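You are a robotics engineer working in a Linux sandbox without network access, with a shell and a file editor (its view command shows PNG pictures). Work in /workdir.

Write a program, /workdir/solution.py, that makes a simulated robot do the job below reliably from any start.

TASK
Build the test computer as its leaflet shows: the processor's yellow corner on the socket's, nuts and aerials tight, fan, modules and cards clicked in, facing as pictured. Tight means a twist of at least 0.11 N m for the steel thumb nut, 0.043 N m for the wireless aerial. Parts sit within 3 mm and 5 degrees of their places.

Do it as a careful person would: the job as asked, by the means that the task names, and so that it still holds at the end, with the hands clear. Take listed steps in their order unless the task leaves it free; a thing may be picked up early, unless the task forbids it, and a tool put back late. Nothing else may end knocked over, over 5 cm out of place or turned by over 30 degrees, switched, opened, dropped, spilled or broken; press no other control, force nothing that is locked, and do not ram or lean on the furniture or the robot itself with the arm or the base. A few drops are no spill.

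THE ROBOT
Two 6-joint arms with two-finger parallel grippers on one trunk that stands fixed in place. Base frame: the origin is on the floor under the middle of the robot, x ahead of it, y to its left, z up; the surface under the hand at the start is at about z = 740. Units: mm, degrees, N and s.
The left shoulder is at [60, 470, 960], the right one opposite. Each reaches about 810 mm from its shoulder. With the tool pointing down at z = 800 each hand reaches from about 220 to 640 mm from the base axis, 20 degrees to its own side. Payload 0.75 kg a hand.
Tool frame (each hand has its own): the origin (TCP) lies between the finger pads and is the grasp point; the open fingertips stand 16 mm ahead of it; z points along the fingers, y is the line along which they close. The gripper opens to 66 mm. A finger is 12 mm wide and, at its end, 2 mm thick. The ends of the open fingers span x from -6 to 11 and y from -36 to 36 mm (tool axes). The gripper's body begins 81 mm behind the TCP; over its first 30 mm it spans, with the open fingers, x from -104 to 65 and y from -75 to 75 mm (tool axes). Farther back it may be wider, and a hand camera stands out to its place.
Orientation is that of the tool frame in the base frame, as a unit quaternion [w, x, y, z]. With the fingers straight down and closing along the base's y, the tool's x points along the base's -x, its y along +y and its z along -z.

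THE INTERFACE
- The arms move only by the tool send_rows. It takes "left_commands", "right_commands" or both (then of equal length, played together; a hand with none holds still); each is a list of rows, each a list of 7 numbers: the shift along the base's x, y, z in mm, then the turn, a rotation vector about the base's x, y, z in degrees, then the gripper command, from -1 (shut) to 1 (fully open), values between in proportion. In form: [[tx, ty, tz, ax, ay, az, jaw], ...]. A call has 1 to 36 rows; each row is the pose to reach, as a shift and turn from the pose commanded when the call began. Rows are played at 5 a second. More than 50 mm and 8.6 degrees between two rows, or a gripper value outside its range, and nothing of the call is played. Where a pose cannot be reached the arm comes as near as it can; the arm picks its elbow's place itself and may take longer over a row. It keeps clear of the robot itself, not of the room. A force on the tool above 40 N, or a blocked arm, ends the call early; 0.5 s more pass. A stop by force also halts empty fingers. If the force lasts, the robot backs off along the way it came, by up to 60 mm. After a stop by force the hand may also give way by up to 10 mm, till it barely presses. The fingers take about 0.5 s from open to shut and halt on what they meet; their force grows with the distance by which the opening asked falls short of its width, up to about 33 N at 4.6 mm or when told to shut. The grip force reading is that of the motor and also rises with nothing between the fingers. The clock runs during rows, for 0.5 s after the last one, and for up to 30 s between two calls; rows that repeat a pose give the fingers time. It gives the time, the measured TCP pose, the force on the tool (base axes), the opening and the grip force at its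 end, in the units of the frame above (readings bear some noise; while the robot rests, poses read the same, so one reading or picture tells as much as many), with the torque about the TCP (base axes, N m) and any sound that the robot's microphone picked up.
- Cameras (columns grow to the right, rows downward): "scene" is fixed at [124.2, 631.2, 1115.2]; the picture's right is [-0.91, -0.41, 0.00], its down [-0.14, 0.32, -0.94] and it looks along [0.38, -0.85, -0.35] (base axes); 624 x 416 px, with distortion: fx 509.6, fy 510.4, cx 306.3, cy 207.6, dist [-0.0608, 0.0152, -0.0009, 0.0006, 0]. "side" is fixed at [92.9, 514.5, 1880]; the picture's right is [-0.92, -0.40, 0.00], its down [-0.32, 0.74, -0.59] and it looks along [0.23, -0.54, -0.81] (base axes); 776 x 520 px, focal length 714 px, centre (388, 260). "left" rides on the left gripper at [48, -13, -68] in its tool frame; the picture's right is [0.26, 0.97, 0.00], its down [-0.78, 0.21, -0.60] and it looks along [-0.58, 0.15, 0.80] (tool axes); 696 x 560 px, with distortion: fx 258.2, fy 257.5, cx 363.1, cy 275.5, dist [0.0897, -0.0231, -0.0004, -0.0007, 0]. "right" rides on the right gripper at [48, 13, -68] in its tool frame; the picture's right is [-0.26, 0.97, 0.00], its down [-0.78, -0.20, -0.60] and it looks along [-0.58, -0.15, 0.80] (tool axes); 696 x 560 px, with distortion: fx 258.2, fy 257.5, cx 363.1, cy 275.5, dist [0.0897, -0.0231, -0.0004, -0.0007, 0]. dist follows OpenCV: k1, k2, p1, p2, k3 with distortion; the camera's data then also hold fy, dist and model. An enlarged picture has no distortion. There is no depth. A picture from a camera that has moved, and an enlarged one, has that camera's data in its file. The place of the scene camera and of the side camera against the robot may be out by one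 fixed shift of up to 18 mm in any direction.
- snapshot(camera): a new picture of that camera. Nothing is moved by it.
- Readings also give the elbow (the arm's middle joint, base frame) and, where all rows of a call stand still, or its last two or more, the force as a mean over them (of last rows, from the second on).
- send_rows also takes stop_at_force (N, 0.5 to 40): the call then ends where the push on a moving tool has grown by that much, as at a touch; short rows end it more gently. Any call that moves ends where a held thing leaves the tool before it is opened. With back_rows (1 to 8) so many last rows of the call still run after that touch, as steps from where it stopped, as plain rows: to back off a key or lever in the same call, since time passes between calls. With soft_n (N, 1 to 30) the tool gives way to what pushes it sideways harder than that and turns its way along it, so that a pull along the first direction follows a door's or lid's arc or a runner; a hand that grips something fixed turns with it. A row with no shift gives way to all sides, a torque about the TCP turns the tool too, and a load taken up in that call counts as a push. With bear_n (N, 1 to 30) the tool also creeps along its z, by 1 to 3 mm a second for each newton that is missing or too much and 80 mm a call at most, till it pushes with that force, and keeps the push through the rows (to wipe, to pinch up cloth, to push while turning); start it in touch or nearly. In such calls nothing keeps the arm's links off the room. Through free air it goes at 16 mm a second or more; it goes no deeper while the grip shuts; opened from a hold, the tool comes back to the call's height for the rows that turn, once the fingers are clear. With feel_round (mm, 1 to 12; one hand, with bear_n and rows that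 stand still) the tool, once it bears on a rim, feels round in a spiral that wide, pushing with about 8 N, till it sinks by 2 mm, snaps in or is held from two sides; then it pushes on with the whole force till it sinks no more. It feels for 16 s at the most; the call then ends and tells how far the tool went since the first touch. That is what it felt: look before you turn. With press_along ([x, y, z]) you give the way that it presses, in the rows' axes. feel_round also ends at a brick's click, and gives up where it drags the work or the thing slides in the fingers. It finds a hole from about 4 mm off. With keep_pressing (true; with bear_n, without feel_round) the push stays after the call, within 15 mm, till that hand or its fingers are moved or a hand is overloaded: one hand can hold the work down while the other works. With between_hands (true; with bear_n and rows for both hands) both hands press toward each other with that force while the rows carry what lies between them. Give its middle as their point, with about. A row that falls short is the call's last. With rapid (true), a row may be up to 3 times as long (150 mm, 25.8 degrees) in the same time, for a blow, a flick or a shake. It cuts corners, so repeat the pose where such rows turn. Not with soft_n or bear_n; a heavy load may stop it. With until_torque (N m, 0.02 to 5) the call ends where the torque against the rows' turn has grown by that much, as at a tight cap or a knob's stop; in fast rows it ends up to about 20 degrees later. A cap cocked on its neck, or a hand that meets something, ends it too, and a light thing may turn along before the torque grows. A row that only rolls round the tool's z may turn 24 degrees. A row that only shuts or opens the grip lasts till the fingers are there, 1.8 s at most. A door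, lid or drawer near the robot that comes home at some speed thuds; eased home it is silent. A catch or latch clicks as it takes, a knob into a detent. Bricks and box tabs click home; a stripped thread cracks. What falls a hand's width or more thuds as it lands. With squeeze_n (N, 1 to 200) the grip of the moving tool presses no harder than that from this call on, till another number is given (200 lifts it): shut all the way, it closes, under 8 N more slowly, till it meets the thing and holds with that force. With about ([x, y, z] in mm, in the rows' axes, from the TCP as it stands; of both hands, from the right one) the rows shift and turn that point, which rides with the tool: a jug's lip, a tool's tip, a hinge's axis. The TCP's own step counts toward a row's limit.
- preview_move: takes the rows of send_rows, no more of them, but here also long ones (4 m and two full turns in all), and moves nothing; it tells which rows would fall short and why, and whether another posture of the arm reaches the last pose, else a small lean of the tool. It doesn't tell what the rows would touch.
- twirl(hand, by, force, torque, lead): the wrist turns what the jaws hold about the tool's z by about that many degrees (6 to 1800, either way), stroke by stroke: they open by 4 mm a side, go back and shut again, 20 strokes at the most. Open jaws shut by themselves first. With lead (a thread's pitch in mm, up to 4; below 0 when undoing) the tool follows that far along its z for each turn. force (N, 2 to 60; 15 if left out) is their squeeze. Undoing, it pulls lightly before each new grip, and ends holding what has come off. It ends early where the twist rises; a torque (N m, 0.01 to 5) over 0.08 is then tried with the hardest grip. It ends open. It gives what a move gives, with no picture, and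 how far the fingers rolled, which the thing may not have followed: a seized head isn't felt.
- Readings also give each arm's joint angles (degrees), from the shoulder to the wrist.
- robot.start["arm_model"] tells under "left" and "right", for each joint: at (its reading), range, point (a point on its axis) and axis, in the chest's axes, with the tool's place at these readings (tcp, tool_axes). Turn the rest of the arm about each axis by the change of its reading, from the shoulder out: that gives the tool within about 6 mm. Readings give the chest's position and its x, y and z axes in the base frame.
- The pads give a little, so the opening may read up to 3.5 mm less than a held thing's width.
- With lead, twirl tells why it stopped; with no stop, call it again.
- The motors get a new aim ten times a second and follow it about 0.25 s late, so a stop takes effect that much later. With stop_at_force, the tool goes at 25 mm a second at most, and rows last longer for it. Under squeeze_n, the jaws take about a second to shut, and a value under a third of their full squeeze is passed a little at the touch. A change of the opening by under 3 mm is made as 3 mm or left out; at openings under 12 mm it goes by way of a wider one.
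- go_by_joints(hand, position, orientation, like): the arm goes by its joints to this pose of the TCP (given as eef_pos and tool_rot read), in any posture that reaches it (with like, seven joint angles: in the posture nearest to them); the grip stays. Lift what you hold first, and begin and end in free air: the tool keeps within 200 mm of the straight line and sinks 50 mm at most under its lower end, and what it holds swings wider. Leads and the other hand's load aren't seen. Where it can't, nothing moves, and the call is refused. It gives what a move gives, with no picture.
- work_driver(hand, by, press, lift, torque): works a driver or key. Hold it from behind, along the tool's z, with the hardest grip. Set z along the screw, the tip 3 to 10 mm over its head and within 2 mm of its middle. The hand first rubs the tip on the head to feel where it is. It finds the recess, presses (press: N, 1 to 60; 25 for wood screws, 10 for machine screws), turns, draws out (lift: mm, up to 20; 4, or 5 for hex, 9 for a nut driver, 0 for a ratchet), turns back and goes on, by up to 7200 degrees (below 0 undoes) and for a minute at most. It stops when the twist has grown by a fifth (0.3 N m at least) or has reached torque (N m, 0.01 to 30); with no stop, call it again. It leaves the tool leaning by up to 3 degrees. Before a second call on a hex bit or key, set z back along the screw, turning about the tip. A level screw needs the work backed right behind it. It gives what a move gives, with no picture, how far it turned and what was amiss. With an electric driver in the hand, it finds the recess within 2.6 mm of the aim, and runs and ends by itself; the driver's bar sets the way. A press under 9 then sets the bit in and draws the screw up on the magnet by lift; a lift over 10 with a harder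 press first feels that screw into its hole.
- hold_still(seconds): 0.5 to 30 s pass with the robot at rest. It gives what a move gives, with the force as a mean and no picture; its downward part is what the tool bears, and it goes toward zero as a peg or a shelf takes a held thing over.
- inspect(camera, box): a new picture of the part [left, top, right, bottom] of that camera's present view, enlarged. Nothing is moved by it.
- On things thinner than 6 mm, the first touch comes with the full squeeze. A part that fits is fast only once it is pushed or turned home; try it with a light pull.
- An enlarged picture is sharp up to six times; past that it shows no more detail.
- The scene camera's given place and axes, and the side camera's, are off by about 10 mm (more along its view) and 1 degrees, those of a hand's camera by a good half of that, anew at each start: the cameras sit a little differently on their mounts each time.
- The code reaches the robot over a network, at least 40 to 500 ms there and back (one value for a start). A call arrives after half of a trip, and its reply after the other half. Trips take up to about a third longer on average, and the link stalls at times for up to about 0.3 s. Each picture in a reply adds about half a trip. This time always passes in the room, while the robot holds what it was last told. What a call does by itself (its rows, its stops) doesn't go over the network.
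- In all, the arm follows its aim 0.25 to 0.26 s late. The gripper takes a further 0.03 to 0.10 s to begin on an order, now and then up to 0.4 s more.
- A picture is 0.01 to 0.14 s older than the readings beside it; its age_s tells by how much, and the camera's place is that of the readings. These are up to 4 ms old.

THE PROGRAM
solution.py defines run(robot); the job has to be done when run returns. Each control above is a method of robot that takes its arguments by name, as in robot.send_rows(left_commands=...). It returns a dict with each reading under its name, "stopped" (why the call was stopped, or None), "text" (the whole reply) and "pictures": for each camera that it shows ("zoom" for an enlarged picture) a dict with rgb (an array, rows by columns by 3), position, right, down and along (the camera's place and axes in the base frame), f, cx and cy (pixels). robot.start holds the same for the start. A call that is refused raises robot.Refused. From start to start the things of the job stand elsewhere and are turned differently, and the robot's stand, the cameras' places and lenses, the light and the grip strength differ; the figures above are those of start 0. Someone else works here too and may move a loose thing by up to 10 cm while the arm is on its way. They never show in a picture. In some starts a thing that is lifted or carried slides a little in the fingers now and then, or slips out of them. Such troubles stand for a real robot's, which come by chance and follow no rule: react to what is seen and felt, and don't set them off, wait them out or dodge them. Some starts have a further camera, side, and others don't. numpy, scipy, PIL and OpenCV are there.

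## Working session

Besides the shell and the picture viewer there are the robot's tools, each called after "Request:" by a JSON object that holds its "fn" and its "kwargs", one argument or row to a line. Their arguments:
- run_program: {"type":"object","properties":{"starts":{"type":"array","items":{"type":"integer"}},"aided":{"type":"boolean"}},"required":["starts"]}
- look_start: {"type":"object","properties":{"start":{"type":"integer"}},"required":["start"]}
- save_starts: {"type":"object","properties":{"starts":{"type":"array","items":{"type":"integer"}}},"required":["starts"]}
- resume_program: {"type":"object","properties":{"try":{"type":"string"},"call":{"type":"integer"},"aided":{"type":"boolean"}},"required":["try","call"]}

Start 0 reads:
time_s: 0.0
left_eef_pos: [348.8, 46.6, 966.5]
left_tool_rot: [-0.005, 0.003, 1.0, 0.008]
left_force: [-0.4, 0.7, -0.9]
left_torque: [-0.02, -0.01, -0.01]
left_finger_gap: 66.0
left_finger_force: 0.0
left_joint angles: [55.7, 33.8, 0.0, 58.1, 0.0, 89.1, 55.4]
left_elbow: [181.9, 291.1, 1176.0]
right_eef_pos: [369.2, -294.9, 1061.5]
right_tool_rot: [-0.006, -0.001, 1.0, -0.003]
right_force: [-0.6, 0.1, 0.4]
right_torque: [-0.02, 0.01, 0.0]
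right_finger_gap: 66.0
right_finger_force: 0.0
right_joint angles: [29.5, -0.2, 0.0, 90.0, 0.0, 91.0, 29.4]
right_elbow: [110.9, -441.0, 1260.0]
chest position: [-0.1, -0.0, 960.1]
chest axes: [[1.0, 0.0, 0.0], [0.0, 1.0, 0.0], [0.0, 0.0, 1.0]]
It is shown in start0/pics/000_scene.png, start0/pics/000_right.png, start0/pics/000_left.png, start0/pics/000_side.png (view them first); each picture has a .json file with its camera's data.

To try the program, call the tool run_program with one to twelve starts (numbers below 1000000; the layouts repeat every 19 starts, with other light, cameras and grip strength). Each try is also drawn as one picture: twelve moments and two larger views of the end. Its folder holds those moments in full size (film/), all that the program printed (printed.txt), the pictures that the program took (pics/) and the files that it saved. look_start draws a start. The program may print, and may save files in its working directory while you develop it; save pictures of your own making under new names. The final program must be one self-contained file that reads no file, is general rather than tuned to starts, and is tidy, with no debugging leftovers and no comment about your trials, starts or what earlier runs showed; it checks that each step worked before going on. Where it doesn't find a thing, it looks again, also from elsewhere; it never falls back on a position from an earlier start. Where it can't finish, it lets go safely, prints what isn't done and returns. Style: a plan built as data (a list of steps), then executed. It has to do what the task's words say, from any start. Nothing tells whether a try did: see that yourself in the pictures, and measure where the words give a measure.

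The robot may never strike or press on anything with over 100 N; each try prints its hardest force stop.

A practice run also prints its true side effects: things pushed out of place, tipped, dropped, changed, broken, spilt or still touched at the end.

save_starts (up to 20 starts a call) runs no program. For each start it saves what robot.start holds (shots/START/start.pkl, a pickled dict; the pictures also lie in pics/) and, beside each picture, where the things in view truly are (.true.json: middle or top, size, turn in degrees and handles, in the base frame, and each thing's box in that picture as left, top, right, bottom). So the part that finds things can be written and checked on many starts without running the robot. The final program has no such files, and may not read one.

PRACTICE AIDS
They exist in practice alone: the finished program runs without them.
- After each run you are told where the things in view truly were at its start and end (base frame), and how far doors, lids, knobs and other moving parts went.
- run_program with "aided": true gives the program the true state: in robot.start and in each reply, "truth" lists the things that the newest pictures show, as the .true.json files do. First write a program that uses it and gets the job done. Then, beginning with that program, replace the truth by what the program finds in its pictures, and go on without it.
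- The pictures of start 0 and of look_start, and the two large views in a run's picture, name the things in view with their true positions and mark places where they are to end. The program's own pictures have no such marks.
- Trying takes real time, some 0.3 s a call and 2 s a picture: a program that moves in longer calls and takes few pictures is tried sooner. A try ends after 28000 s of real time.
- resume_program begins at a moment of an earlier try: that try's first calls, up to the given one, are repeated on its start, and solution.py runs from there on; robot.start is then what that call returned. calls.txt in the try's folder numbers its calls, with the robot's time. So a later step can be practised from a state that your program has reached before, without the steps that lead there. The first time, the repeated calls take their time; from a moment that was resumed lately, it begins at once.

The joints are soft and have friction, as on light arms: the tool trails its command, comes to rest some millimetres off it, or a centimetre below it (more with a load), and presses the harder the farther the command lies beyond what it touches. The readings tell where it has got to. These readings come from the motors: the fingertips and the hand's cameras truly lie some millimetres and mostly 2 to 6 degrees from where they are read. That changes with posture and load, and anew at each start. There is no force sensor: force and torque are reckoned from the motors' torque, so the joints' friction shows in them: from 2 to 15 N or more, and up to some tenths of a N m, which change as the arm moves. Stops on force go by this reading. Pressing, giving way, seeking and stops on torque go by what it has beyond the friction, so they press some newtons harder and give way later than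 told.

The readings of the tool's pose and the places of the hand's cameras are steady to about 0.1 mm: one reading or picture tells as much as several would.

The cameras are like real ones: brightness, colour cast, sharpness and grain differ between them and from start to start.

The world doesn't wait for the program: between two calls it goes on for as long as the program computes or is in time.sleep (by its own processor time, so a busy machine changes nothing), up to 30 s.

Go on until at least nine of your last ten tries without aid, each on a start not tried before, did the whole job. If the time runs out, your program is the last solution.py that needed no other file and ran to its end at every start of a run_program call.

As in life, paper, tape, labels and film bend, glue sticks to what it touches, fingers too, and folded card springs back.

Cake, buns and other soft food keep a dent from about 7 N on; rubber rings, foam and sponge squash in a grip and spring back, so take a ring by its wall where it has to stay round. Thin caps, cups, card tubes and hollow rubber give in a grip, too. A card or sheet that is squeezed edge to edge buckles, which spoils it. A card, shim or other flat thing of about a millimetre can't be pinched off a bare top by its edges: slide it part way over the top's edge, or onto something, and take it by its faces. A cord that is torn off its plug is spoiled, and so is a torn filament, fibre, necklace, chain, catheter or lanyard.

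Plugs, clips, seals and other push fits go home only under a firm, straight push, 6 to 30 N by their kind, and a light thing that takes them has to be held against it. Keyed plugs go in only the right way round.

```bash
cd /workdir; ls -laR . | head -50; cat start0/pics/*.json; nproc; free -g; python3 -V
```

```text
.:
total 16
drwxr-xr-x  4 agent agent 4096 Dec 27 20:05 .
drwxr-xr-x 22 root  root  4096 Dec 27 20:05 ..
drwxr-xr-x  2 agent agent 4096 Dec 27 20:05 pics
drwxr-xr-x  3 agent agent 4096 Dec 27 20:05 start0

./pics:
total 8
drwxr-xr-x 2 agent agent 4096 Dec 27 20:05 .
drwxr-xr-x 4 agent agent 4096 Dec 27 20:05 ..

./start0:
total 12
drwxr-xr-x 3 agent agent 4096 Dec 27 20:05 .
drwxr-xr-x 4 agent agent 4096 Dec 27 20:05 ..
drwxr-xr-x 2 agent agent 4096 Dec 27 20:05 pics

./start0/pics:
total 2200
drwxr-xr-x 2 agent agent   4096 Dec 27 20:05 .
drwxr-xr-x 3 agent agent   4096 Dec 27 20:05 ..
-rw-r--r-- 1 agent agent    272 Jan  1  1970 000_left.json
-rw-r--r-- 1 agent agent 563937 Jan  1  1970 000_left.png
-rw-r--r-- 1 agent agent    279 Jan  1  1970 000_right.json
-rw-r--r-- 1 agent agent 615854 Jan  1  1970 000_right.png
-rw-r--r-- 1 agent agent    275 Jan  1  1970 000_scene.json
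-rw-r--r-- 1 agent agent 421093 Jan  1  1970 000_scene.png
-rw-r--r-- 1 agent agent    195 Jan  1  1970 000_side.json
-rw-r--r-- 1 agent agent 621574 Jan  1  1970 000_side.png
{"position": [302.2, 34.0, 1034.8], "right": [-0.25, 0.9681, 0.0171], "down": [0.7828, 0.1917, 0.592], "along": [0.5699, 0.1615, -0.8057], "f": 258.2, "cx": 363.1, "cy": 275.5, "fy": 257.5, "dist": [0.0897, -0.0231, -0.0004, -0.0007, 0], "model": "radial", "age_s": 0.028}{"position": [322.9, -281.6, 1129.7], "right": [0.2547, 0.9669, -0.0106], "down": [0.7831, -0.1999, 0.5889], "along": [0.5673, -0.1584, -0.8082], "f": 258.2, "cx": 363.1, "cy": 275.5, "fy": 257.5, "dist": [0.0897, -0.0231, -0.0004, -0.0007, 0], "model": "radial", "age_s": 0.019}{"position": [124.2, 631.2, 1115.2], "right": [-0.9126, -0.4089, 0.0], "down": [-0.1448, 0.3232, -0.9352], "along": [0.3824, -0.8534, -0.3542], "f": 509.6, "cx": 306.3, "cy": 207.6, "fy": 510.4, "dist": [-0.0608, 0.0152, -0.0009, 0.0006, 0], "model": "radial", "age_s": 0.05}{"position": [92.9, 514.5, 1880.0], "right": [-0.9186, -0.3952, 0.0], "down": [-0.3194, 0.7423, -0.5891], "along": [0.2328, -0.5411, -0.8081], "f": 714.3, "cx": 388.0, "cy": 260.0, "age_s": 0.02}2
               total        used        free      shared  buff/cache   available
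Mem:               3           0           3           0           0           3
Swap:              0           0           0
Python 3.13.15
```

View /workdir/start0/pics/000_scene.png

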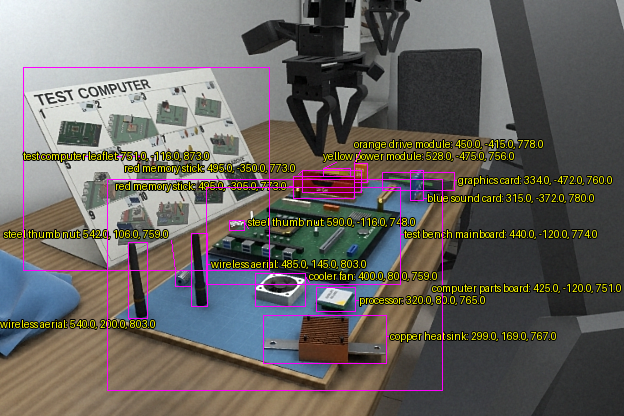

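View /workdir/start0/pics/000_right.png

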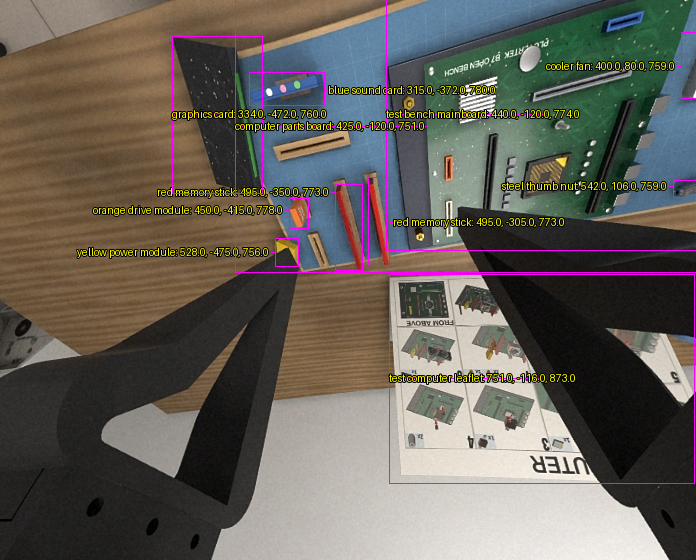

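View /workdir/start0/pics/000_left.png

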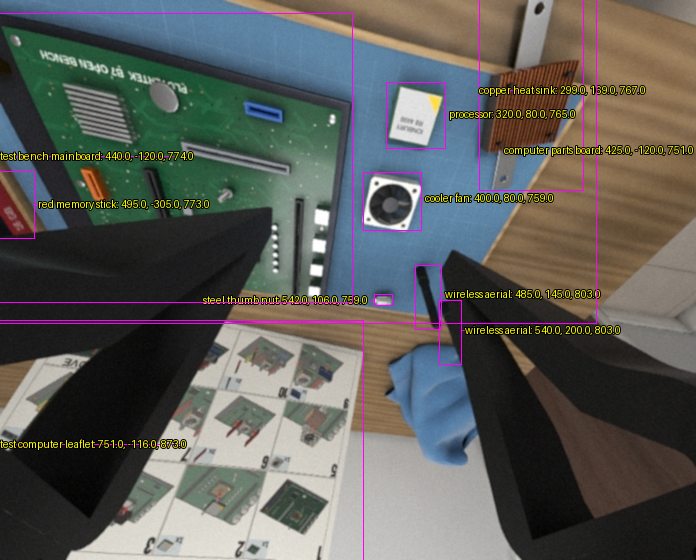

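View /workdir/start0/pics/000_side.png

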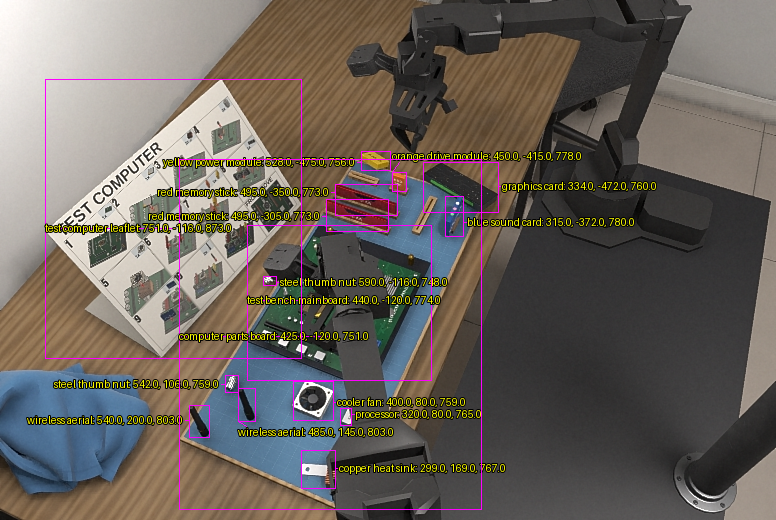

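Request:
{"fn": "save_starts", "kwargs": {
  "starts": [0,1,2,3,4,5,6,7,8,9,10,11,12,13,14,15,16,17,18]
}}

```text
shots/0: start.pkl, pics/000_scene.true.json, pics/000_right.true.json, pics/000_left.true.json, pics/000_side.true.json
shots/1: start.pkl, pics/000_scene.true.json, pics/000_right.true.json, pics/000_left.true.json, pics/000_side.true.json
shots/2: start.pkl, pics/000_scene.true.json, pics/000_right.true.json, pics/000_left.true.json, pics/000_side.true.json
shots/3: start.pkl, pics/000_scene.true.json, pics/000_right.true.json, pics/000_left.true.json, pics/000_side.true.json
shots/4: start.pkl, pics/000_scene.true.json, pics/000_right.true.json, pics/000_left.true.json, pics/000_side.true.json
shots/5: start.pkl, pics/000_scene.true.json, pics/000_right.true.json, pics/000_left.true.json, pics/000_side.true.json
shots/6: start.pkl, pics/000_scene.true.json, pics/000_right.true.json, pics/000_left.true.json, pics/000_side.true.json
shots/7: start.pkl, pics/000_scene.true.json, pics/000_right.true.json, pics/000_left.true.json, pics/000_side.true.json
shots/8: start.pkl, pics/000_scene.true.json, pics/000_right.true.json, pics/000_left.true.json, pics/000_side.true.json
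shots/9: start.pkl, pics/000_scene.true.json, pics/000_right.true.json, pics/000_left.true.json, pics/000_side.true.json
shots/10: start.pkl, pics/000_scene.true.json, pics/000_right.true.json, pics/000_left.true.json, pics/000_side.true.json
shots/11: start.pkl, pics/000_scene.true.json, pics/000_right.true.json, pics/000_left.true.json, pics/000_side.true.json
shots/12: start.pkl, pics/000_scene.true.json, pics/000_right.true.json, pics/000_left.true.json, pics/000_side.true.json
shots/13: start.pkl, pics/000_scene.true.json, pics/000_right.true.json, pics/000_left.true.json, pics/000_side.true.json
shots/14: start.pkl, pics/000_scene.true.json, pics/000_right.true.json, pics/000_left.true.json, pics/000_side.true.json
shots/15: start.pkl, pics/000_scene.true.json, pics/000_right.true.json, pics/000_left.true.json, pics/000_side.true.json
shots/16: start.pkl, pics/000_scene.true.json, pics/000_right.true.json, pics/000_left.true.json, pics/000_side.true.json
shots/17: start.pkl, pics/000_scene.true.json, pics/000_right.true.json, pics/000_left.true.json, pics/000_side.true.json
shots/18: start.pkl, pics/000_scene.true.json, pics/000_right.true.json, pics/000_left.true.json, pics/000_side.true.json
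```

```bash
cd /workdir; ls shots/0 shots/0/pics; cat shots/0/pics/000_side.true.json; python3 -c "
import pickle
d=pickle.load(open('shots/0/start.pkl','rb'))
for k,v in d.items():
    if k=='pictures': print({c:list(p.keys()) for c,p in v.items()})
    else: print(k,repr(v)[:3000])
"; pip list 2>/dev/null
```

```text
shots/0:
pics
start.pkl

shots/0/pics:
000_left.json
000_left.png
000_left.true.json
000_right.json
000_right.png
000_right.true.json
000_scene.json
000_scene.png
000_scene.true.json
000_side.json
000_side.png
000_side.true.json
{"time_s": 0.0, "things": [{"name": "processor", "centre": [320.0, 80.0, 765.0], "size": [40.0, 40.0, 6.0], "yaw": -90.0, "tilt": 0, "foot_top_z": [762.0, 767.0], "box": [340, 408, 351, 425]}, {"name": "copper heat sink", "centre": [299.0, 169.0, 767.0], "size": [54.0, 140.0, 30.0], "yaw": -71.0, "tilt": 0, "foot_top_z": [752.0, 782.0], "box": [301, 450, 335, 488]}, {"name": "steel thumb nut", "centre": [542.0, 106.0, 759.0], "size": [16.0, 16.0, 24.0], "yaw": -170.0, "tilt": 90, "foot_top_z": [749.0, 770.0], "box": [225, 375, 238, 392]}, {"name": "steel thumb nut", "centre": [590.0, -116.0, 748.0], "size": [16.0, 16.0, 24.0], "yaw": -131.0, "tilt": 90, "foot_top_z": [740.0, 756.0], "box": [263, 276, 276, 285]}, {"name": "cooler fan", "centre": [400.0, 80.0, 759.0], "size": [52.0, 52.0, 15.0], "yaw": -90.0, "tilt": 0, "foot_top_z": [752.0, 767.0], "box": [293, 381, 333, 420]}, {"name": "red memory stick", "centre": [495.0, -305.0, 773.0], "size": [7.0, 133.0, 36.0], "yaw": -90.0, "tilt": 0, "foot_top_z": [755.0, 791.0], "box": [326, 199, 388, 231]}, {"name": "red memory stick", "centre": [495.0, -350.0, 773.0], "size": [7.0, 133.0, 36.0], "yaw": -90.0, "tilt": 0, "foot_top_z": [755.0, 791.0], "box": [335, 184, 397, 215]}, {"name":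 "yellow power module", "centre": [528.0, -475.0, 756.0], "size": [14.0, 54.0, 40.0], "yaw": -90.0, "tilt": 70, "foot_top_z": [738.0, 773.0], "box": [361, 151, 390, 170]}, {"name": "orange drive module", "centre": [450.0, -415.0, 778.0], "size": [9.0, 28.0, 46.0], "yaw": -90.0, "tilt": 0, "foot_top_z": [755.0, 801.0], "box": [392, 172, 406, 191]}, {"name": "graphics card", "centre": [334.0, -472.0, 760.0], "size": [150.0, 18.0, 64.0], "yaw": 162.0, "tilt": 78, "foot_top_z": [739.0, 780.0], "box": [423, 162, 498, 212]}, {"name": "blue sound card", "centre": [315.0, -372.0, 780.0], "size": [70.0, 9.0, 50.0], "yaw": -90.0, "tilt": 0, "foot_top_z": [755.0, 805.0], "box": [445, 196, 463, 236]}, {"name": "wireless aerial", "centre": [540.0, 200.0, 803.0], "size": [14.0, 14.0, 102.0], "yaw": -90.0, "tilt": 0, "foot_top_z": [752.0, 854.0], "box": [189, 405, 209, 437]}, {"name": "wireless aerial", "centre": [485.0, 145.0, 803.0], "size": [14.0, 14.0, 102.0], "yaw": -90.0, "tilt": 0, "foot_top_z": [752.0, 854.0], "box": [238, 388, 255, 421]}, {"name": "test bench mainboard", "centre": [440.0, -120.0, 774.0], "size": [290.0, 240.0, 43.0], "yaw": -90.0, "tilt": 0, "foot_top_z": [752.0, 795.0], "box": [247, 225, 431, 380]}, {"name": "computer parts board", "centre": [425.0, -120.0, 751.0], "size": [690.0, 300.0, 22.0], "yaw": -90.0, "tilt": 0, "foot_top_z": [740.0, 762.0], "box": [179, 159, 481, 509]}, {"name": "test computer leaflet", "centre": [751.0, -116.0, 873.0], "size": [420.0, 193.0, 265.0], "yaw": -99.0, "tilt": 0, "foot_top_z": [740.0, 1005.0], "box": [45, 79, 301, 358]}]}stopped None
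text 'time_s: 0.0\nleft_eef_pos: [348.8, 46.6, 966.5]\nleft_tool_rot: [-0.005, 0.003, 1.0, 0.008]\nleft_force: [-0.4, 0.7, -0.9]\nleft_torque: [-0.02, -0.01, -0.01]\nleft_finger_gap: 66.0\nleft_finger_force: 0.0\nleft_joint angles: [55.7, 33.8, 0.0, 58.1, 0.0, 89.1, 55.4]\nleft_elbow: [181.9, 291.1, 1176.0]\nright_eef_pos: [369.2, -294.9, 1061.5]\nright_tool_rot: [-0.006, -0.001, 1.0, -0.003]\nright_force: [-0.6, 0.1, 0.4]\nright_torque: [-0.02, 0.01, 0.0]\nright_finger_gap: 66.0\nright_finger_force: 0.0\nright_joint angles: [29.5, -0.2, 0.0, 90.0, 0.0, 91.0, 29.4]\nright_elbow: [110.9, -441.0, 1260.0]\nchest position: [-0.1, -0.0, 960.1]\nchest axes: [[1.0, 0.0, 0.0], [0.0, 1.0, 0.0], [0.0, 0.0, 1.0]]'
time_s 0.0
left_eef_pos [348.8, 46.6, 966.5]
left_tool_rot [-0.005, 0.003, 1.0, 0.008]
left_force [-0.4, 0.7, -0.9]
left_torque [-0.02, -0.01, -0.01]
left_finger_gap 66.0
left_finger_force 0.0
left_joint angles [55.7, 33.8, 0.0, 58.1, 0.0, 89.1, 55.4]
left_elbow [181.9, 291.1, 1176.0]
right_eef_pos [369.2, -294.9, 1061.5]
right_tool_rot [-0.006, -0.001, 1.0, -0.003]
right_force [-0.6, 0.1, 0.4]
right_torque [-0.02, 0.01, 0.0]
right_finger_gap 66.0
right_finger_force 0.0
right_joint angles [29.5, -0.2, 0.0, 90.0, 0.0, 91.0, 29.4]
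right_elbow [110.9, -441.0, 1260.0]
chest position [-0.1, -0.0, 960.1]
chest axes [[1.0, 0.0, 0.0], [0.0, 1.0, 0.0], [0.0, 0.0, 1.0]]
{'scene': ['position', 'right', 'down', 'along', 'f', 'cx', 'cy', 'fy', 'dist', 'model', 'age_s', 'rgb'], 'right': ['position', 'right', 'down', 'along', 'f', 'cx', 'cy', 'fy', 'dist', 'model', 'age_s', 'rgb'], 'left': ['position', 'right', 'down', 'along', 'f', 'cx', 'cy', 'fy', 'dist', 'model', 'age_s', 'rgb'], 'side': ['position', 'right', 'down', 'along', 'f', 'cx', 'cy', 'age_s', 'rgb']}
arm_model {'left': {'at': [55.7, 33.77, 0.0, 58.15, 0.0, 89.14, 55.38], 'range': [[-175.0, 175.0], [-104.0, 70.0], [0.0, 0.0], [2.0, 178.0], [-175.0, 175.0], [-105.0, 126.0], [-175.0, 175.0]], 'point': [[60.0, 470.0, -48.1], [60.0, 470.0, 0.0], [60.0, 470.0, 0.0], [181.9, 291.3, 216.3], [294.5, 126.2, 209.6], [350.8, 43.6, 206.3], [349.7, 45.2, 101.5]], 'axis': [[0.0, 0.0, -1.0], [0.8261, 0.5635, 0.0], [0.0, 0.0, 0.0], [0.8261, 0.5635, 0.0], [-0.5632, 0.8257, 0.0334], [0.8261, 0.5635, 0.0], [0.0104, -0.0152, 0.9998]], 'slides': [False, False, False, False, False, False, False], 'tcp': [348.8, 46.7, 6.6], 'tool_axes': [[-0.9999, 0.0048, 0.0097], [0.005, 0.9999, 0.0152], [-0.0096, 0.0152, -0.9998]]}, 'right': {'at': [29.53, -0.23, 0.0, 90.03, 0.0, 91.05, 29.35], 'range': [[-175.0, 175.0], [-104.0, 70.0], [0.0, 0.0], [2.0, 178.0], [-175.0, 175.0], [-105.0, 126.0], [-175.0, 175.0]], 'point': [[60.0, -470.0, -48.0], [60.0, -470.0, 0.0], [60.0, -470.0, 0.0], [110.8, -441.2, 300.2], [284.8, -342.7, 300.9], [371.8, -293.4, 301.3], [370.4, -294.2, 196.5]], 'axis': [[0.0, 0.0, 1.0], [-0.4928, 0.8701, 0.0], [0.0, 0.0, 0.0], [-0.4928, 0.8701, 0.0], [0.8701, 0.4928, 0.0034], [-0.4928, 0.8701, -0.0001], [-0.0129, -0.0074, -0.9999]], 'slides': [False, False, False,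 False, False, False, False], 'tcp': [369.3, -294.9, 101.5], 'tool_axes': [[-0.9999, -0.0022, 0.0121], [-0.0023, 1.0, -0.0073], [-0.0121, -0.0074, -0.9999]]}}
```

```bash
cd /workdir; cat > truths.py <<'E'
import json,glob,sys
def things(s):
    out=[]
    for f in glob.glob(f'shots/{s}/pics/*.true.json'):
        for t in json.load(open(f))['things']:
            t=dict(t); t.pop('box',None)
            if t not in out: out.append(t)
    return out
if __name__=='__main__':
    import collections
    by=collections.defaultdict(list)
    for s in range(19):
        for t in things(s): by[t['name']].append((s,t))
    for n,l in by.items():
        print('==',n,set(tuple(t['size']) for s,t in l), set(k for s,t in l for k in t))
        print('; '.join(f"{s}:{int(t['centre'][0])},{int(t['centre'][1])},{int(t['centre'][2])} y{int(t['yaw'])} t{t['tilt']}" for s,t in l))
E
python3 truths.py; python3 -c "import cv2,scipy,numpy;print(cv2.__version__,scipy.__version__,numpy.__version__)"; python3 -c "import matplotlib"; python3 -c "import torch";python3 -c "import sklearn"; python3 -c "import numba"; which gcc g++ cc
```

```text
== processor {(40.0, 40.0, 6.0)} {'tilt', 'name', 'foot_top_z', 'size', 'yaw', 'centre'}
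0:320,80,765 y-90 t0; 1:370,130,765 y-90 t0; 2:320,180,765 y-90 t0; 3:370,180,765 y-90 t0; 4:320,180,765 y-90 t0; 5:320,130,765 y-90 t0; 6:370,280,765 y-90 t0; 7:370,130,765 y-90 t0; 8:370,180,765 y-90 t0; 9:320,280,765 y-90 t0; 10:370,230,765 y-90 t0; 11:370,130,765 y-90 t0; 12:370,230,765 y-90 t0; 13:420,130,765 y-90 t0; 14:370,130,765 y-90 t0; 15:320,180,765 y-90 t0; 16:370,230,765 y-90 t0; 17:320,180,765 y-90 t0; 18:320,280,765 y-90 t0
== copper heat sink {(54.0, 140.0, 30.0)} {'tilt', 'name', 'foot_top_z', 'size', 'yaw', 'centre'}
0:299,169,767 y-71 t0; 1:359,307,763 y160 t7; 2:325,349,764 y-145 t8; 3:378,296,767 y-100 t0; 4:426,359,761 y73 t13; 5:377,319,755 y-86 t0; 6:453,460,763 y-179 t7; 7:365,247,767 y-90 t0; 8:463,358,763 y-45 t8; 9:419,459,763 y-14 t7; 10:391,423,761 y128 t7; 11:515,130,767 y-93 t0; 12:383,417,763 y-17 t6; 13:423,282,766 y155 t10; 14:318,249,766 y-18 t20; 15:365,275,767 y-90 t0; 16:368,408,755 y89 t0; 17:426,363,755 y90 t0; 18:335,412,767 y37 t0
== steel thumb nut {(16.0, 16.0, 24.0)} {'tilt', 'name', 'foot_top_z', 'size', 'yaw', 'centre'}
0:542,106,759 y-170 t90; 0:590,-116,748 y-131 t90; 1:330,-96,759 y-52 t90; 1:408,298,747 y55 t90; 2:432,344,748 y146 t90; 2:412,166,759 y53 t90; 3:509,355,748 y-167 t90; 3:641,239,748 y75 t90; 4:238,145,747 y-95 t90; 4:564,230,759 y84 t90; 5:324,187,759 y100 t90; 5:292,-12,759 y-26 t90; 6:655,160,748 y-45 t90; 6:380,454,748 y30 t90; 7:637,60,747 y91 t90; 7:314,101,752 y-180 t45; 8:344,320,759 y-43 t90; 8:348,128,759 y18 t90; 9:258,341,747 y-152 t90; 9:606,294,748 y167 t90; 10:503,244,759 y-89 t90; 10:647,181,748 y171 t90; 11:587,288,748 y-154 t90; 11:309,199,748 y-167 t90; 12:307,172,748 y-39 t90; 12:516,261,760 y82 t90; 13:623,170,760 y177 t90; 13:652,333,748 y85 t90; 14:402,266,760 y67 t90; 14:513,304,748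 y77 t90; 15:322,337,748 y-21 t90; 15:608,271,748 y-151 t90; 16:456,420,747 y-130 t90; 16:513,333,760 y106 t90; 17:595,369,748 y-105 t90; 17:571,244,760 y84 t90; 18:500,418,760 y76 t90; 18:593,119,748 y135 t90
== cooler fan {(52.0, 52.0, 15.0)} {'tilt', 'name', 'foot_top_z', 'size', 'yaw', 'centre'}
0:400,80,759 y-90 t0; 1:598,161,759 y136 t0; 2:510,378,747 y-84 t0; 3:450,180,759 y-90 t0; 4:400,180,759 y-90 t0; 5:574,154,759 y98 t0; 6:509,274,759 y41 t0; 7:304,-90,754 y-176 t15; 8:599,184,759 y-45 t0; 9:558,489,747 y-113 t0; 10:379,312,759 y106 t0; 11:502,306,754 y28 t11; 12:609,413,747 y-150 t0; 13:354,6,755 y-100 t14; 14:462,161,759 y-84 t0; 15:542,370,747 y-72 t0; 16:311,88,755 y3 t18; 17:389,253,759 y132 t0; 18:514,276,759 y170 t0
== red memory stick {(7.0, 133.0, 36.0)} {'tilt', 'name', 'foot_top_z', 'size', 'yaw', 'centre'}
0:495,-305,773 y-90 t0; 0:495,-350,773 y-90 t0; 1:545,-255,773 y-90 t0; 1:545,-300,773 y-90 t0; 2:495,-205,773 y-90 t0; 2:495,-250,773 y-90 t0; 3:545,-205,773 y-90 t0; 3:545,-250,773 y-90 t0; 4:495,-205,773 y-90 t0; 4:495,-232,761 y90 t108; 5:495,-255,773 y-90 t0; 5:495,-282,762 y90 t103; 6:545,-105,773 y-90 t0; 6:545,-150,773 y-90 t0; 7:545,-255,773 y-90 t0; 7:545,-300,773 y-90 t0; 8:545,-205,773 y-90 t0; 8:546,-250,773 y-90 t0; 9:495,-105,773 y-90 t0; 9:495,-150,773 y-90 t0; 10:545,-155,773 y-90 t0; 10:545,-200,773 y-90 t0; 11:545,-255,773 y-90 t0; 11:545,-300,773 y-90 t0; 12:545,-155,773 y-90 t0; 12:545,-200,773 y-90 t0; 13:595,-255,773 y-90 t0; 13:595,-300,773 y-90 t0; 14:545,-255,773 y-90 t0; 14:545,-300,773 y-90 t0; 15:495,-205,773 y-90 t0; 15:496,-250,773 y-90 t0; 16:545,-155,773 y-90 t0; 16:545,-200,773 y-90 t0; 17:495,-205,773 y-90 t0; 17:495,-250,773 y-90 t0; 18:495,-105,773 y-90 t0; 18:495,-150,773 y-90 t0
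== yellow power module {(14.0, 54.0, 40.0)} {'tilt', 'name', 'foot_top_z', 'size', 'yaw', 'centre'}
0:528,-475,756 y-90 t70; 1:661,-339,747 y-136 t90; 2:616,-271,747 y-95 t90; 3:613,-376,756 y-90 t86; 4:541,-377,756 y-90 t89; 5:552,-400,760 y-90 t93; 6:566,-297,747 y65 t90; 7:667,-346,747 y-11 t90; 8:683,-283,747 y-36 t90; 9:596,-202,747 y-1 t90; 10:306,-254,754 y-180 t86; 11:307,-362,754 y-180 t80; 12:687,-241,747 y-80 t90; 13:387,-386,759 y-174 t90; 14:676,-338,747 y54 t90; 15:581,-360,757 y0 t99; 16:633,-302,756 y-6 t120; 17:590,-305,754 y0 t70; 18:302,-250,759 y-157 t90
== orange drive module {(9.0, 28.0, 46.0)} {'tilt', 'name', 'foot_top_z', 'size', 'yaw', 'centre'}
0:450,-415,778 y-90 t0; 1:500,-365,778 y-90 t0; 2:450,-315,778 y-90 t0; 3:500,-315,778 y-90 t0; 4:450,-315,778 y-90 t0; 5:450,-365,778 y-90 t0; 6:500,-215,778 y-90 t0; 7:500,-365,778 y-90 t0; 8:500,-315,778 y-90 t0; 9:450,-215,778 y-90 t0; 10:500,-265,778 y-90 t0; 11:500,-365,778 y-90 t0; 12:500,-265,778 y-90 t0; 13:550,-365,778 y-90 t0; 14:500,-365,778 y-90 t0; 15:486,-290,756 y178 t90; 16:500,-265,778 y-90 t0; 17:450,-315,778 y-90 t0; 18:450,-215,778 y-90 t0
== graphics card {(150.0, 18.0, 64.0)} {'tilt', 'name', 'foot_top_z', 'size', 'yaw', 'centre'}
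0:334,-472,760 y162 t78; 1:425,-322,787 y-90 t0; 2:385,-296,770 y-84 t103; 3:425,-272,787 y-90 t0; 4:569,-261,770 y-166 t70; 5:620,-310,765 y-11 t90; 6:365,-258,761 y134 t90; 7:425,-322,787 y-90 t0; 8:456,-292,778 y91 t41; 9:563,-297,755 y-165 t77; 10:425,-222,787 y-90 t0; 11:662,-328,778 y-7 t10; 12:322,-222,761 y92 t90; 13:475,-322,787 y-90 t0; 14:425,-322,787 y-90 t0; 15:402,-271,770 y-70 t90; 16:425,-222,787 y-90 t0; 17:375,-272,787 y-90 t0; 18:375,-172,787 y-90 t0
== blue sound card {(70.0, 9.0, 50.0)} {'tilt', 'name', 'foot_top_z', 'size', 'yaw', 'centre'}
0:315,-372,780 y-90 t0; 1:365,-322,780 y-90 t0; 2:315,-272,780 y-90 t0; 3:365,-272,780 y-90 t0; 4:315,-272,780 y-90 t0; 5:315,-322,780 y-90 t0; 6:365,-172,780 y-90 t0; 7:365,-322,780 y-90 t0; 8:365,-272,780 y-90 t0; 9:315,-172,780 y-90 t0; 10:365,-222,780 y-90 t0; 11:365,-322,780 y-90 t0; 12:365,-222,780 y-90 t0; 13:415,-322,780 y-90 t0; 14:365,-322,780 y-90 t0; 15:315,-272,780 y-90 t0; 16:365,-222,780 y-90 t0; 17:315,-272,780 y-90 t0; 18:315,-172,780 y-90 t0
== wireless aerial {(14.0, 14.0, 102.0)} {'tilt', 'name', 'foot_top_z', 'size', 'yaw', 'centre'}
0:540,200,803 y-90 t0; 0:485,145,803 y-90 t0; 1:590,250,803 y-90 t0; 1:535,195,803 y-90 t0; 2:540,300,803 y-90 t0; 2:485,245,803 y-90 t0; 3:590,300,803 y-90 t0; 3:535,245,803 y-90 t0; 4:540,300,803 y-90 t0; 4:485,245,803 y-90 t0; 5:540,250,803 y-90 t0; 5:485,195,803 y-90 t0; 6:590,400,803 y-90 t0; 6:535,345,803 y-90 t0; 7:590,250,803 y-90 t0; 7:535,195,803 y-90 t0; 8:590,300,803 y-90 t0; 8:535,245,803 y-90 t0; 9:540,400,803 y-90 t0; 9:485,345,803 y-90 t0; 10:590,350,803 y-90 t0; 10:535,295,803 y-90 t0; 11:590,250,803 y-90 t0; 11:535,195,803 y-90 t0; 12:590,350,803 y-90 t0; 12:535,295,803 y-90 t0; 13:640,250,803 y-90 t0; 13:585,195,803 y-90 t0; 14:590,250,803 y-90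 t0; 14:535,195,803 y-90 t0; 15:540,300,803 y-90 t0; 15:485,245,803 y-90 t0; 16:590,350,803 y-90 t0; 16:535,295,803 y-90 t0; 17:540,300,803 y-90 t0; 17:485,245,803 y-90 t0; 18:540,400,803 y-90 t0; 18:485,345,803 y-90 t0
== test bench mainboard {(290.0, 240.0, 43.0)} {'tilt', 'name', 'foot_top_z', 'size', 'yaw', 'centre'}
0:440,-120,774 y-90 t0; 1:490,-70,774 y-90 t0; 2:440,-20,774 y-90 t0; 3:490,-20,774 y-90 t0; 4:440,-20,774 y-90 t0; 5:440,-70,774 y-90 t0; 6:490,80,774 y-90 t0; 7:490,-70,774 y-90 t0; 8:490,-20,774 y-90 t0; 9:440,80,774 y-90 t0; 10:490,30,774 y-90 t0; 11:490,-70,774 y-90 t0; 12:490,30,774 y-90 t0; 13:540,-70,774 y-90 t0; 14:490,-70,774 y-90 t0; 15:440,-20,774 y-90 t0; 16:490,30,774 y-90 t0; 17:440,-20,774 y-90 t0; 18:440,80,774 y-90 t0
== computer parts board {(690.0, 300.0, 22.0)} {'tilt', 'name', 'foot_top_z', 'size', 'yaw', 'centre'}
0:425,-120,751 y-90 t0; 1:475,-70,751 y-90 t0; 2:425,-20,751 y-90 t0; 3:475,-20,751 y-90 t0; 4:425,-20,751 y-90 t0; 5:425,-70,751 y-90 t0; 6:475,80,751 y-90 t0; 7:475,-70,751 y-90 t0; 8:475,-20,751 y-90 t0; 9:425,80,751 y-90 t0; 10:475,30,751 y-90 t0; 11:475,-70,751 y-90 t0; 12:475,30,751 y-90 t0; 13:525,-70,751 y-90 t0; 14:475,-70,751 y-90 t0; 15:425,-20,751 y-90 t0; 16:475,30,751 y-90 t0; 17:425,-20,751 y-90 t0; 18:425,80,751 y-90 t0
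== test computer leaflet {(420.0, 193.0, 265.0)} {'tilt', 'name', 'foot_top_z', 'size', 'yaw', 'centre'}
0:751,-116,873 y-99 t0; 4:710,8,873 y-91 t0; 5:746,-70,873 y-87 t0; 14:789,-64,873 y-90 t0; 17:709,-36,873 y-85 t0; 18:743,67,873 y-85 t0
4.12.0 1.16.1 2.3.5Traceback (most recent call last):
  File "/workdir/truths.py", line 15, in <module>
    print('==',n,set(tuple(t['size']) for s,t in l), set(k for s,t in l for k in t))
                 ~~~^^^^^^^^^^^^^^^^^^^^^^^^^^^^^^^
  File "/workdir/truths.py", line 15, in <genexpr>
    print('==',n,set(tuple(t['size']) for s,t in l), set(k for s,t in l for k in t))
                           ~^^^^^^^^
KeyError: 'size'
Traceback (most recent call last):
  File "<string>", line 1, in <module>
    import matplotlib
ModuleNotFoundError: No module named 'matplotlib'
Traceback (most recent call last):
  File "<string>", line 1, in <module>
    import torch
ModuleNotFoundError: No module named 'torch'
Traceback (most recent call last):
  File "<string>", line 1, in <module>
    import sklearn
ModuleNotFoundError: No module named 'sklearn'
Traceback (most recent call last):
  File "<string>", line 1, in <module>
    import numba
ModuleNotFoundError: No module named 'numba'
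which: no gcc in (/usr/local/sbin:/usr/local/bin:/usr/sbin:/usr/bin:/sbin:/bin)
which: no g++ in (/usr/local/sbin:/usr/local/bin:/usr/sbin:/usr/bin:/sbin:/bin)
which: no cc in (/usr/local/sbin:/usr/local/bin:/usr/sbin:/usr/bin:/sbin:/bin)
```

```bash
cd /workdir; python3 - <<'E'
from truths import *
for s in range(19):
    for t in things(s):
        if 'size' not in t or t['name'] not in ('processor','copper heat sink','steel thumb nut','cooler fan','red memory stick','yellow power module','orange drive module','graphics card','blue sound card','wireless aerial','test bench mainboard','computer parts board','test computer leaflet'): print(s,t)
import pickle
for s in range(19):
    d=pickle.load(open(f'shots/{s}/start.pkl','rb'))
    print(s,list(d['pictures']),d['left_eef_pos'],d['right_eef_pos'],d['chest position'],d['pictures']['scene']['position'],d['pictures']['scene']['rgb'].shape,d['pictures']['left']['rgb'].shape,d['pictures']['left']['f'],d['pictures']['left']['dist'][:2], d['arm_model']['left']['point'][1])
E
```

```text
16 {'name': 'blue shorts', 'centre': [826.0, 428.0, 774.0], 'corners': [[687.0, 476.0, 743.0], [765.0, 310.0, 750.0], [947.0, 390.0, 741.0], [791.0, 544.0, 749.0]], 'top_z': 858.0, 'own_corners': [[835.0, 477.0, 741.0], [716.0, 470.0, 741.0], [704.0, 362.0, 744.0], [853.0, 336.0, 743.0]], 'lies_open': 0.18, 'neck': [748.0, 408.0, 741.0]}
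0 ['scene', 'right', 'left', 'side'] [348.8, 46.6, 966.5] [369.2, -294.9, 1061.5] [-0.1, -0.0, 960.1] [ 124.2  631.2 1115.2] (416, 624, 3) (560, 696, 3) 258.2 [ 0.0897 -0.0231] [60.0, 470.0, 0.0]
1 ['scene', 'right', 'left', 'side'] [371.8, 189.0, 1022.4] [260.8, -123.3, 1068.5] [-0.0, 0.1, 959.9] [   17.2 -1145.   1311.5] (416, 624, 3) (560, 696, 3) 258.2 [ 0.0897 -0.0231] [60.0, 470.0, 0.0]
2 ['scene', 'right', 'left', 'side'] [332.8, 118.4, 1044.2] [328.4, -128.3, 998.0] [-0.1, 0.0, 960.1] [    3.7 -1082.8  1327.5] (416, 624, 3) (560, 696, 3) 258.2 [ 0.0897 -0.0231] [60.0, 470.0, 0.0]
3 ['scene', 'right', 'left', 'side'] [327.2, 132.2, 1048.6] [262.2, -120.7, 1089.3] [0.2, 0.0, 960.0] [  40.6 -797.7 1180.2] (416, 624, 3) (560, 696, 3) 258.2 [ 0.0897 -0.0231] [60.0, 470.0, 0.0]
4 ['scene', 'right', 'left', 'side'] [267.4, 109.1, 1062.7] [328.4, -127.9, 1022.0] [0.0, 0.1, 960.1] [ 144.5  822.8 1225.8] (416, 624, 3) (560, 696, 3) 258.2 [ 0.0897 -0.0231] [60.0, 470.0, 0.0]
5 ['scene', 'right', 'left', 'side'] [347.4, 56.6, 998.2] [433.1, -268.6, 992.9] [-0.1, -0.1, 960.0] [  96.2 -830.1 1259.5] (416, 624, 3) (560, 696, 3) 258.2 [ 0.0897 -0.0231] [60.0, 470.0, 0.0]
6 ['scene', 'right', 'left', 'side'] [430.9, 299.6, 996.5] [350.0, -36.2, 966.2] [-0.1, -0.1, 960.0] [ 181.8 -753.  1178.6] (416, 624, 3) (560, 696, 3) 258.2 [ 0.0897 -0.0231] [60.0, 470.0, 0.0]
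7 ['scene', 'right', 'left', 'side'] [391.0, 144.4, 967.2] [370.6, -190.9, 993.1] [0.1, -0.0, 959.9] [  87.9 -855.6 1210.1] (416, 624, 3) (560, 696, 3) 258.2 [ 0.0897 -0.0231] [60.0, 470.0, 0.0]
8 ['scene', 'right', 'left', 'side'] [394.2, 134.8, 967.2] [326.7, -134.4, 1047.6] [-0.0, -0.0, 960.2] [   93.3 -1172.7  1130. ] (416, 624, 3) (560, 696, 3) 258.2 [ 0.0897 -0.0231] [60.0, 470.0, 0.0]
9 ['scene', 'right', 'left', 'side'] [341.2, 239.4, 1005.9] [284.5, -43.3, 1057.5] [0.1, 0.1, 960.1] [-135.3 1224.7 1379.1] (416, 624, 3) (560, 696, 3) 258.2 [ 0.0897 -0.0231] [60.0, 470.0, 0.0]
10 ['scene', 'right', 'left', 'side'] [306.2, 176.6, 1072.3] [276.5, -81.3, 968.0] [0.0, 0.1, 960.0] [ 326.7 -696.6 1216.9] (416, 624, 3) (560, 696, 3) 258.2 [ 0.0897 -0.0231] [60.0, 470.0, 0.0]
11 ['scene', 'right', 'left', 'side'] [318.7, 152.2, 1047.5] [362.8, -205.9, 1034.7] [-0.1, -0.0, 960.2] [ 122.1 1173.1 1126. ] (416, 624, 3) (560, 696, 3) 258.2 [ 0.0897 -0.0231] [60.0, 470.0, 0.0]
12 ['scene', 'right', 'left', 'side'] [374.6, 238.0, 1049.5] [345.0, -70.2, 1012.0] [0.1, 0.0, 960.0] [ 207.3 -789.1 1150. ] (416, 624, 3) (560, 696, 3) 258.2 [ 0.0897 -0.0231] [60.0, 470.0, 0.0]
13 ['scene', 'right', 'left', 'side'] [314.0, 162.3, 1072.8] [266.7, -109.8, 1080.9] [0.0, 0.1, 959.9] [ 199.5 -809.8 1193.3] (416, 624, 3) (560, 696, 3) 258.2 [ 0.0897 -0.0231] [60.0, 470.0, 0.0]
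14 ['scene', 'right', 'left', 'side'] [333.5, 114.6, 1009.0] [384.4, -160.9, 967.9] [0.1, 0.3, 959.9] [ 113.1 1121.7 1277.9] (416, 624, 3) (560, 696, 3) 258.2 [ 0.0897 -0.0231] [60.0, 470.0, 0.0]
15 ['scene', 'right', 'left', 'side'] [366.6, 199.6, 1021.1] [339.3, -94.5, 1000.5] [0.1, -0.1, 960.0] [  42.5 -781.4 1239.7] (416, 624, 3) (560, 696, 3) 258.2 [ 0.0897 -0.0231] [60.0, 470.0, 0.0]
16 ['scene', 'right', 'left', 'side'] [473.0, 351.8, 998.9] [281.9, -57.8, 1024.2] [0.0, 0.1, 959.9] [  62.2 -703.7 1264.3] (416, 624, 3) (560, 696, 3) 258.2 [ 0.0897 -0.0231] [60.0, 470.0, 0.0]
17 ['scene', 'right', 'left', 'side'] [310.7, 169.8, 1070.3] [404.2, -176.5, 967.4] [0.2, 0.1, 960.1] [  68.4 -807.1 1115.7] (416, 624, 3) (560, 696, 3) 258.2 [ 0.0897 -0.0231] [60.0, 470.0, 0.0]
18 ['scene', 'right', 'left', 'side'] [335.1, 249.8, 1059.0] [397.9, -123.2, 967.1] [-0.0, -0.1, 959.8] [ 131.2 -684.2 1092. ] (416, 624, 3) (560, 696, 3) 258.2 [ 0.0897 -0.0231] [60.0, 470.0, 0.0]
```

```bash
cd /workdir; cat > solution.py <<'E'
import numpy as np
from PIL import Image
def run(robot):
    print([k for k in dir(robot) if not k.startswith('_')])
    r=robot.inspect(camera='scene',box=[20,60,275,270]); print(r['text']); print({k:(v if k!='rgb' else v.shape) for k,v in r['pictures']['zoom'].items()}, list(r['pictures']))
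    r=robot.inspect(camera='side',box=[40,75,305,360]); print({k:(v if k!='rgb' else v.shape) for k,v in r['pictures']['zoom'].items()})
    r=robot.inspect(camera='scene',box=[200,160,420,300])
    r=robot.inspect(camera='right',box=[380,20,680,260])
    r=robot.inspect(camera='right',box=[160,20,400,280])
    r=robot.send_rows(left_commands=[[0,30,20,0,0,0,1],[0,60,40,0,0,0,1]])
    print(r['text']); print(list(r.keys()), list(r['pictures']))
    r=robot.hold_still(seconds=0.5); print(r['text']); print(list(r.keys()))
    r=robot.snapshot(camera='left'); print(r['text']); print(list(r.keys()))
    r=robot.preview_move(left_commands=[[300,0,0,0,0,0,1],[600,0,0,0,0,0,1]]); print(r['text']); print(r)
E
```

```text
(no output)
```

Request:
{"fn": "run_program", "kwargs": {
  "starts": [0],
  "aided": true
}}

```text
start 0: the program ran to its end; ended at 3 s after 9 calls; force stops 0; side effects: none; picture: runs/002_start0/film.png
truly, at the start (base frame, mm): processor middle [320.0, 80.0, 765.0], turned -90.0 degrees; copper heat sink middle [299.0, 169.0, 767.0], turned -71.0 degrees; steel thumb nut middle [542.0, 106.0, 759.0], turned -170.0 degrees; steel thumb nut middle [590.0, -116.0, 748.0], turned -131.0 degrees; cooler fan middle [400.0, 80.0, 759.0], turned -90.0 degrees; red memory stick middle [495.0, -305.0, 773.0], turned -90.0 degrees; red memory stick middle [495.0, -350.0, 773.0], turned -90.0 degrees; yellow power module middle [528.0, -475.0, 756.0], turned -90.0 degrees; orange drive module middle [450.0, -415.0, 778.0], turned -90.0 degrees; graphics card middle [334.0, -472.0, 760.0], turned 162.0 degrees; blue sound card middle [315.0, -372.0, 780.0], turned -90.0 degrees; wireless aerial middle [540.0, 200.0, 803.0], turned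 -90.0 degrees; wireless aerial middle [485.0, 145.0, 803.0], turned -90.0 degrees; test bench mainboard middle [440.0, -120.0, 774.0], turned -90.0 degrees; computer parts board middle [425.0, -120.0, 751.0], turned -90.0 degrees; test computer leaflet middle [751.0, -116.0, 873.0], turned -99.0 degrees
truly, at the end (base frame, mm): processor middle [320.0, 80.0, 765.0], turned -90.0 degrees; copper heat sink middle [299.0, 169.0, 767.0], turned -71.0 degrees; steel thumb nut middle [542.0, 106.0, 759.0], turned -170.0 degrees; steel thumb nut middle [590.0, -116.0, 748.0], turned -131.0 degrees; cooler fan middle [400.0, 80.0, 759.0], turned -90.0 degrees; red memory stick middle [495.0, -305.0, 773.0], turned -90.0 degrees; red memory stick middle [495.0, -350.0, 773.0], turned -90.0 degrees; yellow power module middle [528.0, -475.0, 756.0], turned -90.0 degrees; orange drive module middle [450.0, -415.0, 778.0], turned -90.0 degrees; graphics card middle [334.0, -472.0, 760.0], turned 162.0 degrees; blue sound card middle [315.0, -372.0, 780.0], turned -90.0 degrees; wireless aerial middle [540.0, 200.0, 803.0], turned -90.0 degrees; wireless aerial middle [485.0, 145.0, 803.0], turned -90.0 degrees; test bench mainboard middle [440.0, -120.0, 774.0], turned -90.0 degrees; computer parts board middle [425.0, -120.0, 751.0], turned -90.0 degrees
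ow 1: the arm is stretched; short by 176.0 mm and 0.0 degrees; no clear posture reaches the last pose from here)', 'left hand would fall short': 'row 1, 2 (row 1: the arm is stretched; short by 176.0 mm and 0.0 degrees; no clear posture reaches the last pose from here)', 'truth': [{'name': 'processor', 'centre': [320.0, 80.0, 765.0], 'size': [40.0, 40.0, 6.0], 'yaw': -90.0, 'tilt': 0, 'foot_top_z': [762.0, 767.0]}, {'name': 'copper heat sink', 'centre': [299.0, 169.0, 767.0], 'size': [54.0, 140.0, 30.0], 'yaw': -71.0, 'tilt': 0, 'foot_top_z': [752.0, 782.0]}, {'name': 'steel thumb nut', 'centre': [542.0, 106.0, 759.0], 'size': [16.0, 16.0, 24.0], 'yaw': -170.0, 'tilt': 90, 'foot_top_z': [749.0, 770.0]}, {'name': 'steel thumb nut', 'centre': [590.0, -116.0, 748.0], 'size': [16.0, 16.0, 24.0], 'yaw': -131.0, 'tilt': 90, 'foot_top_z': [740.0, 756.0]}, {'name': 'cooler fan', 'centre': [400.0, 80.0, 759.0], 'size': [52.0, 52.0, 15.0], 'yaw': -90.0, 'tilt': 0, 'foot_top_z': [752.0, 767.0]}, {'name': 'red memory stick', 'centre': [495.0, -305.0, 773.0], 'size': [7.0, 133.0, 36.0], 'yaw': -90.0, 'tilt': 0, 'foot_top_z': [755.0, 791.0]}, {'name': 'red memory stick', 'centre': [495.0, -350.0, 773.0], 'size': [7.0, 133.0, 36.0], 'yaw': -90.0, 'tilt': 0, 'foot_top_z': [755.0, 791.0]}, {'name': 'yellow power module', 'centre': [528.0, -475.0, 756.0], 'size': [14.0, 54.0, 40.0], 'yaw': -90.0, 'tilt': 70, 'foot_top_z': [738.0, 773.0]}, {'name': 'orange drive module', 'centre': [450.0, -415.0, 778.0], 'size': [9.0, 28.0, 46.0], 'yaw': -90.0, 'tilt': 0, 'foot_top_z': [755.0, 801.0]}, {'name': 'graphics card', 'centre': [334.0, -472.0, 760.0], 'size': [150.0, 18.0, 64.0], 'yaw': 162.0, 'tilt': 78, 'foot_top_z': [739.0, 780.0]}, {'name': 'blue sound card', 'centre': [315.0, -372.0, 780.0],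 'size': [70.0, 9.0, 50.0], 'yaw': -90.0, 'tilt': 0, 'foot_top_z': [755.0, 805.0]}, {'name': 'wireless aerial', 'centre': [540.0, 200.0, 803.0], 'size': [14.0, 14.0, 102.0], 'yaw': -90.0, 'tilt': 0, 'foot_top_z': [752.0, 854.0]}, {'name': 'wireless aerial', 'centre': [485.0, 145.0, 803.0], 'size': [14.0, 14.0, 102.0], 'yaw': -90.0, 'tilt': 0, 'foot_top_z': [752.0, 854.0]}, {'name': 'test bench mainboard', 'centre': [440.0, -120.0, 774.0], 'size': [290.0, 240.0, 43.0], 'yaw': -90.0, 'tilt': 0, 'foot_top_z': [752.0, 795.0]}, {'name': 'computer parts board', 'centre': [425.0, -120.0, 751.0], 'size': [690.0, 300.0, 22.0], 'yaw': -90.0, 'tilt': 0, 'foot_top_z': [740.0, 762.0]}], 'pictures': {}}
```

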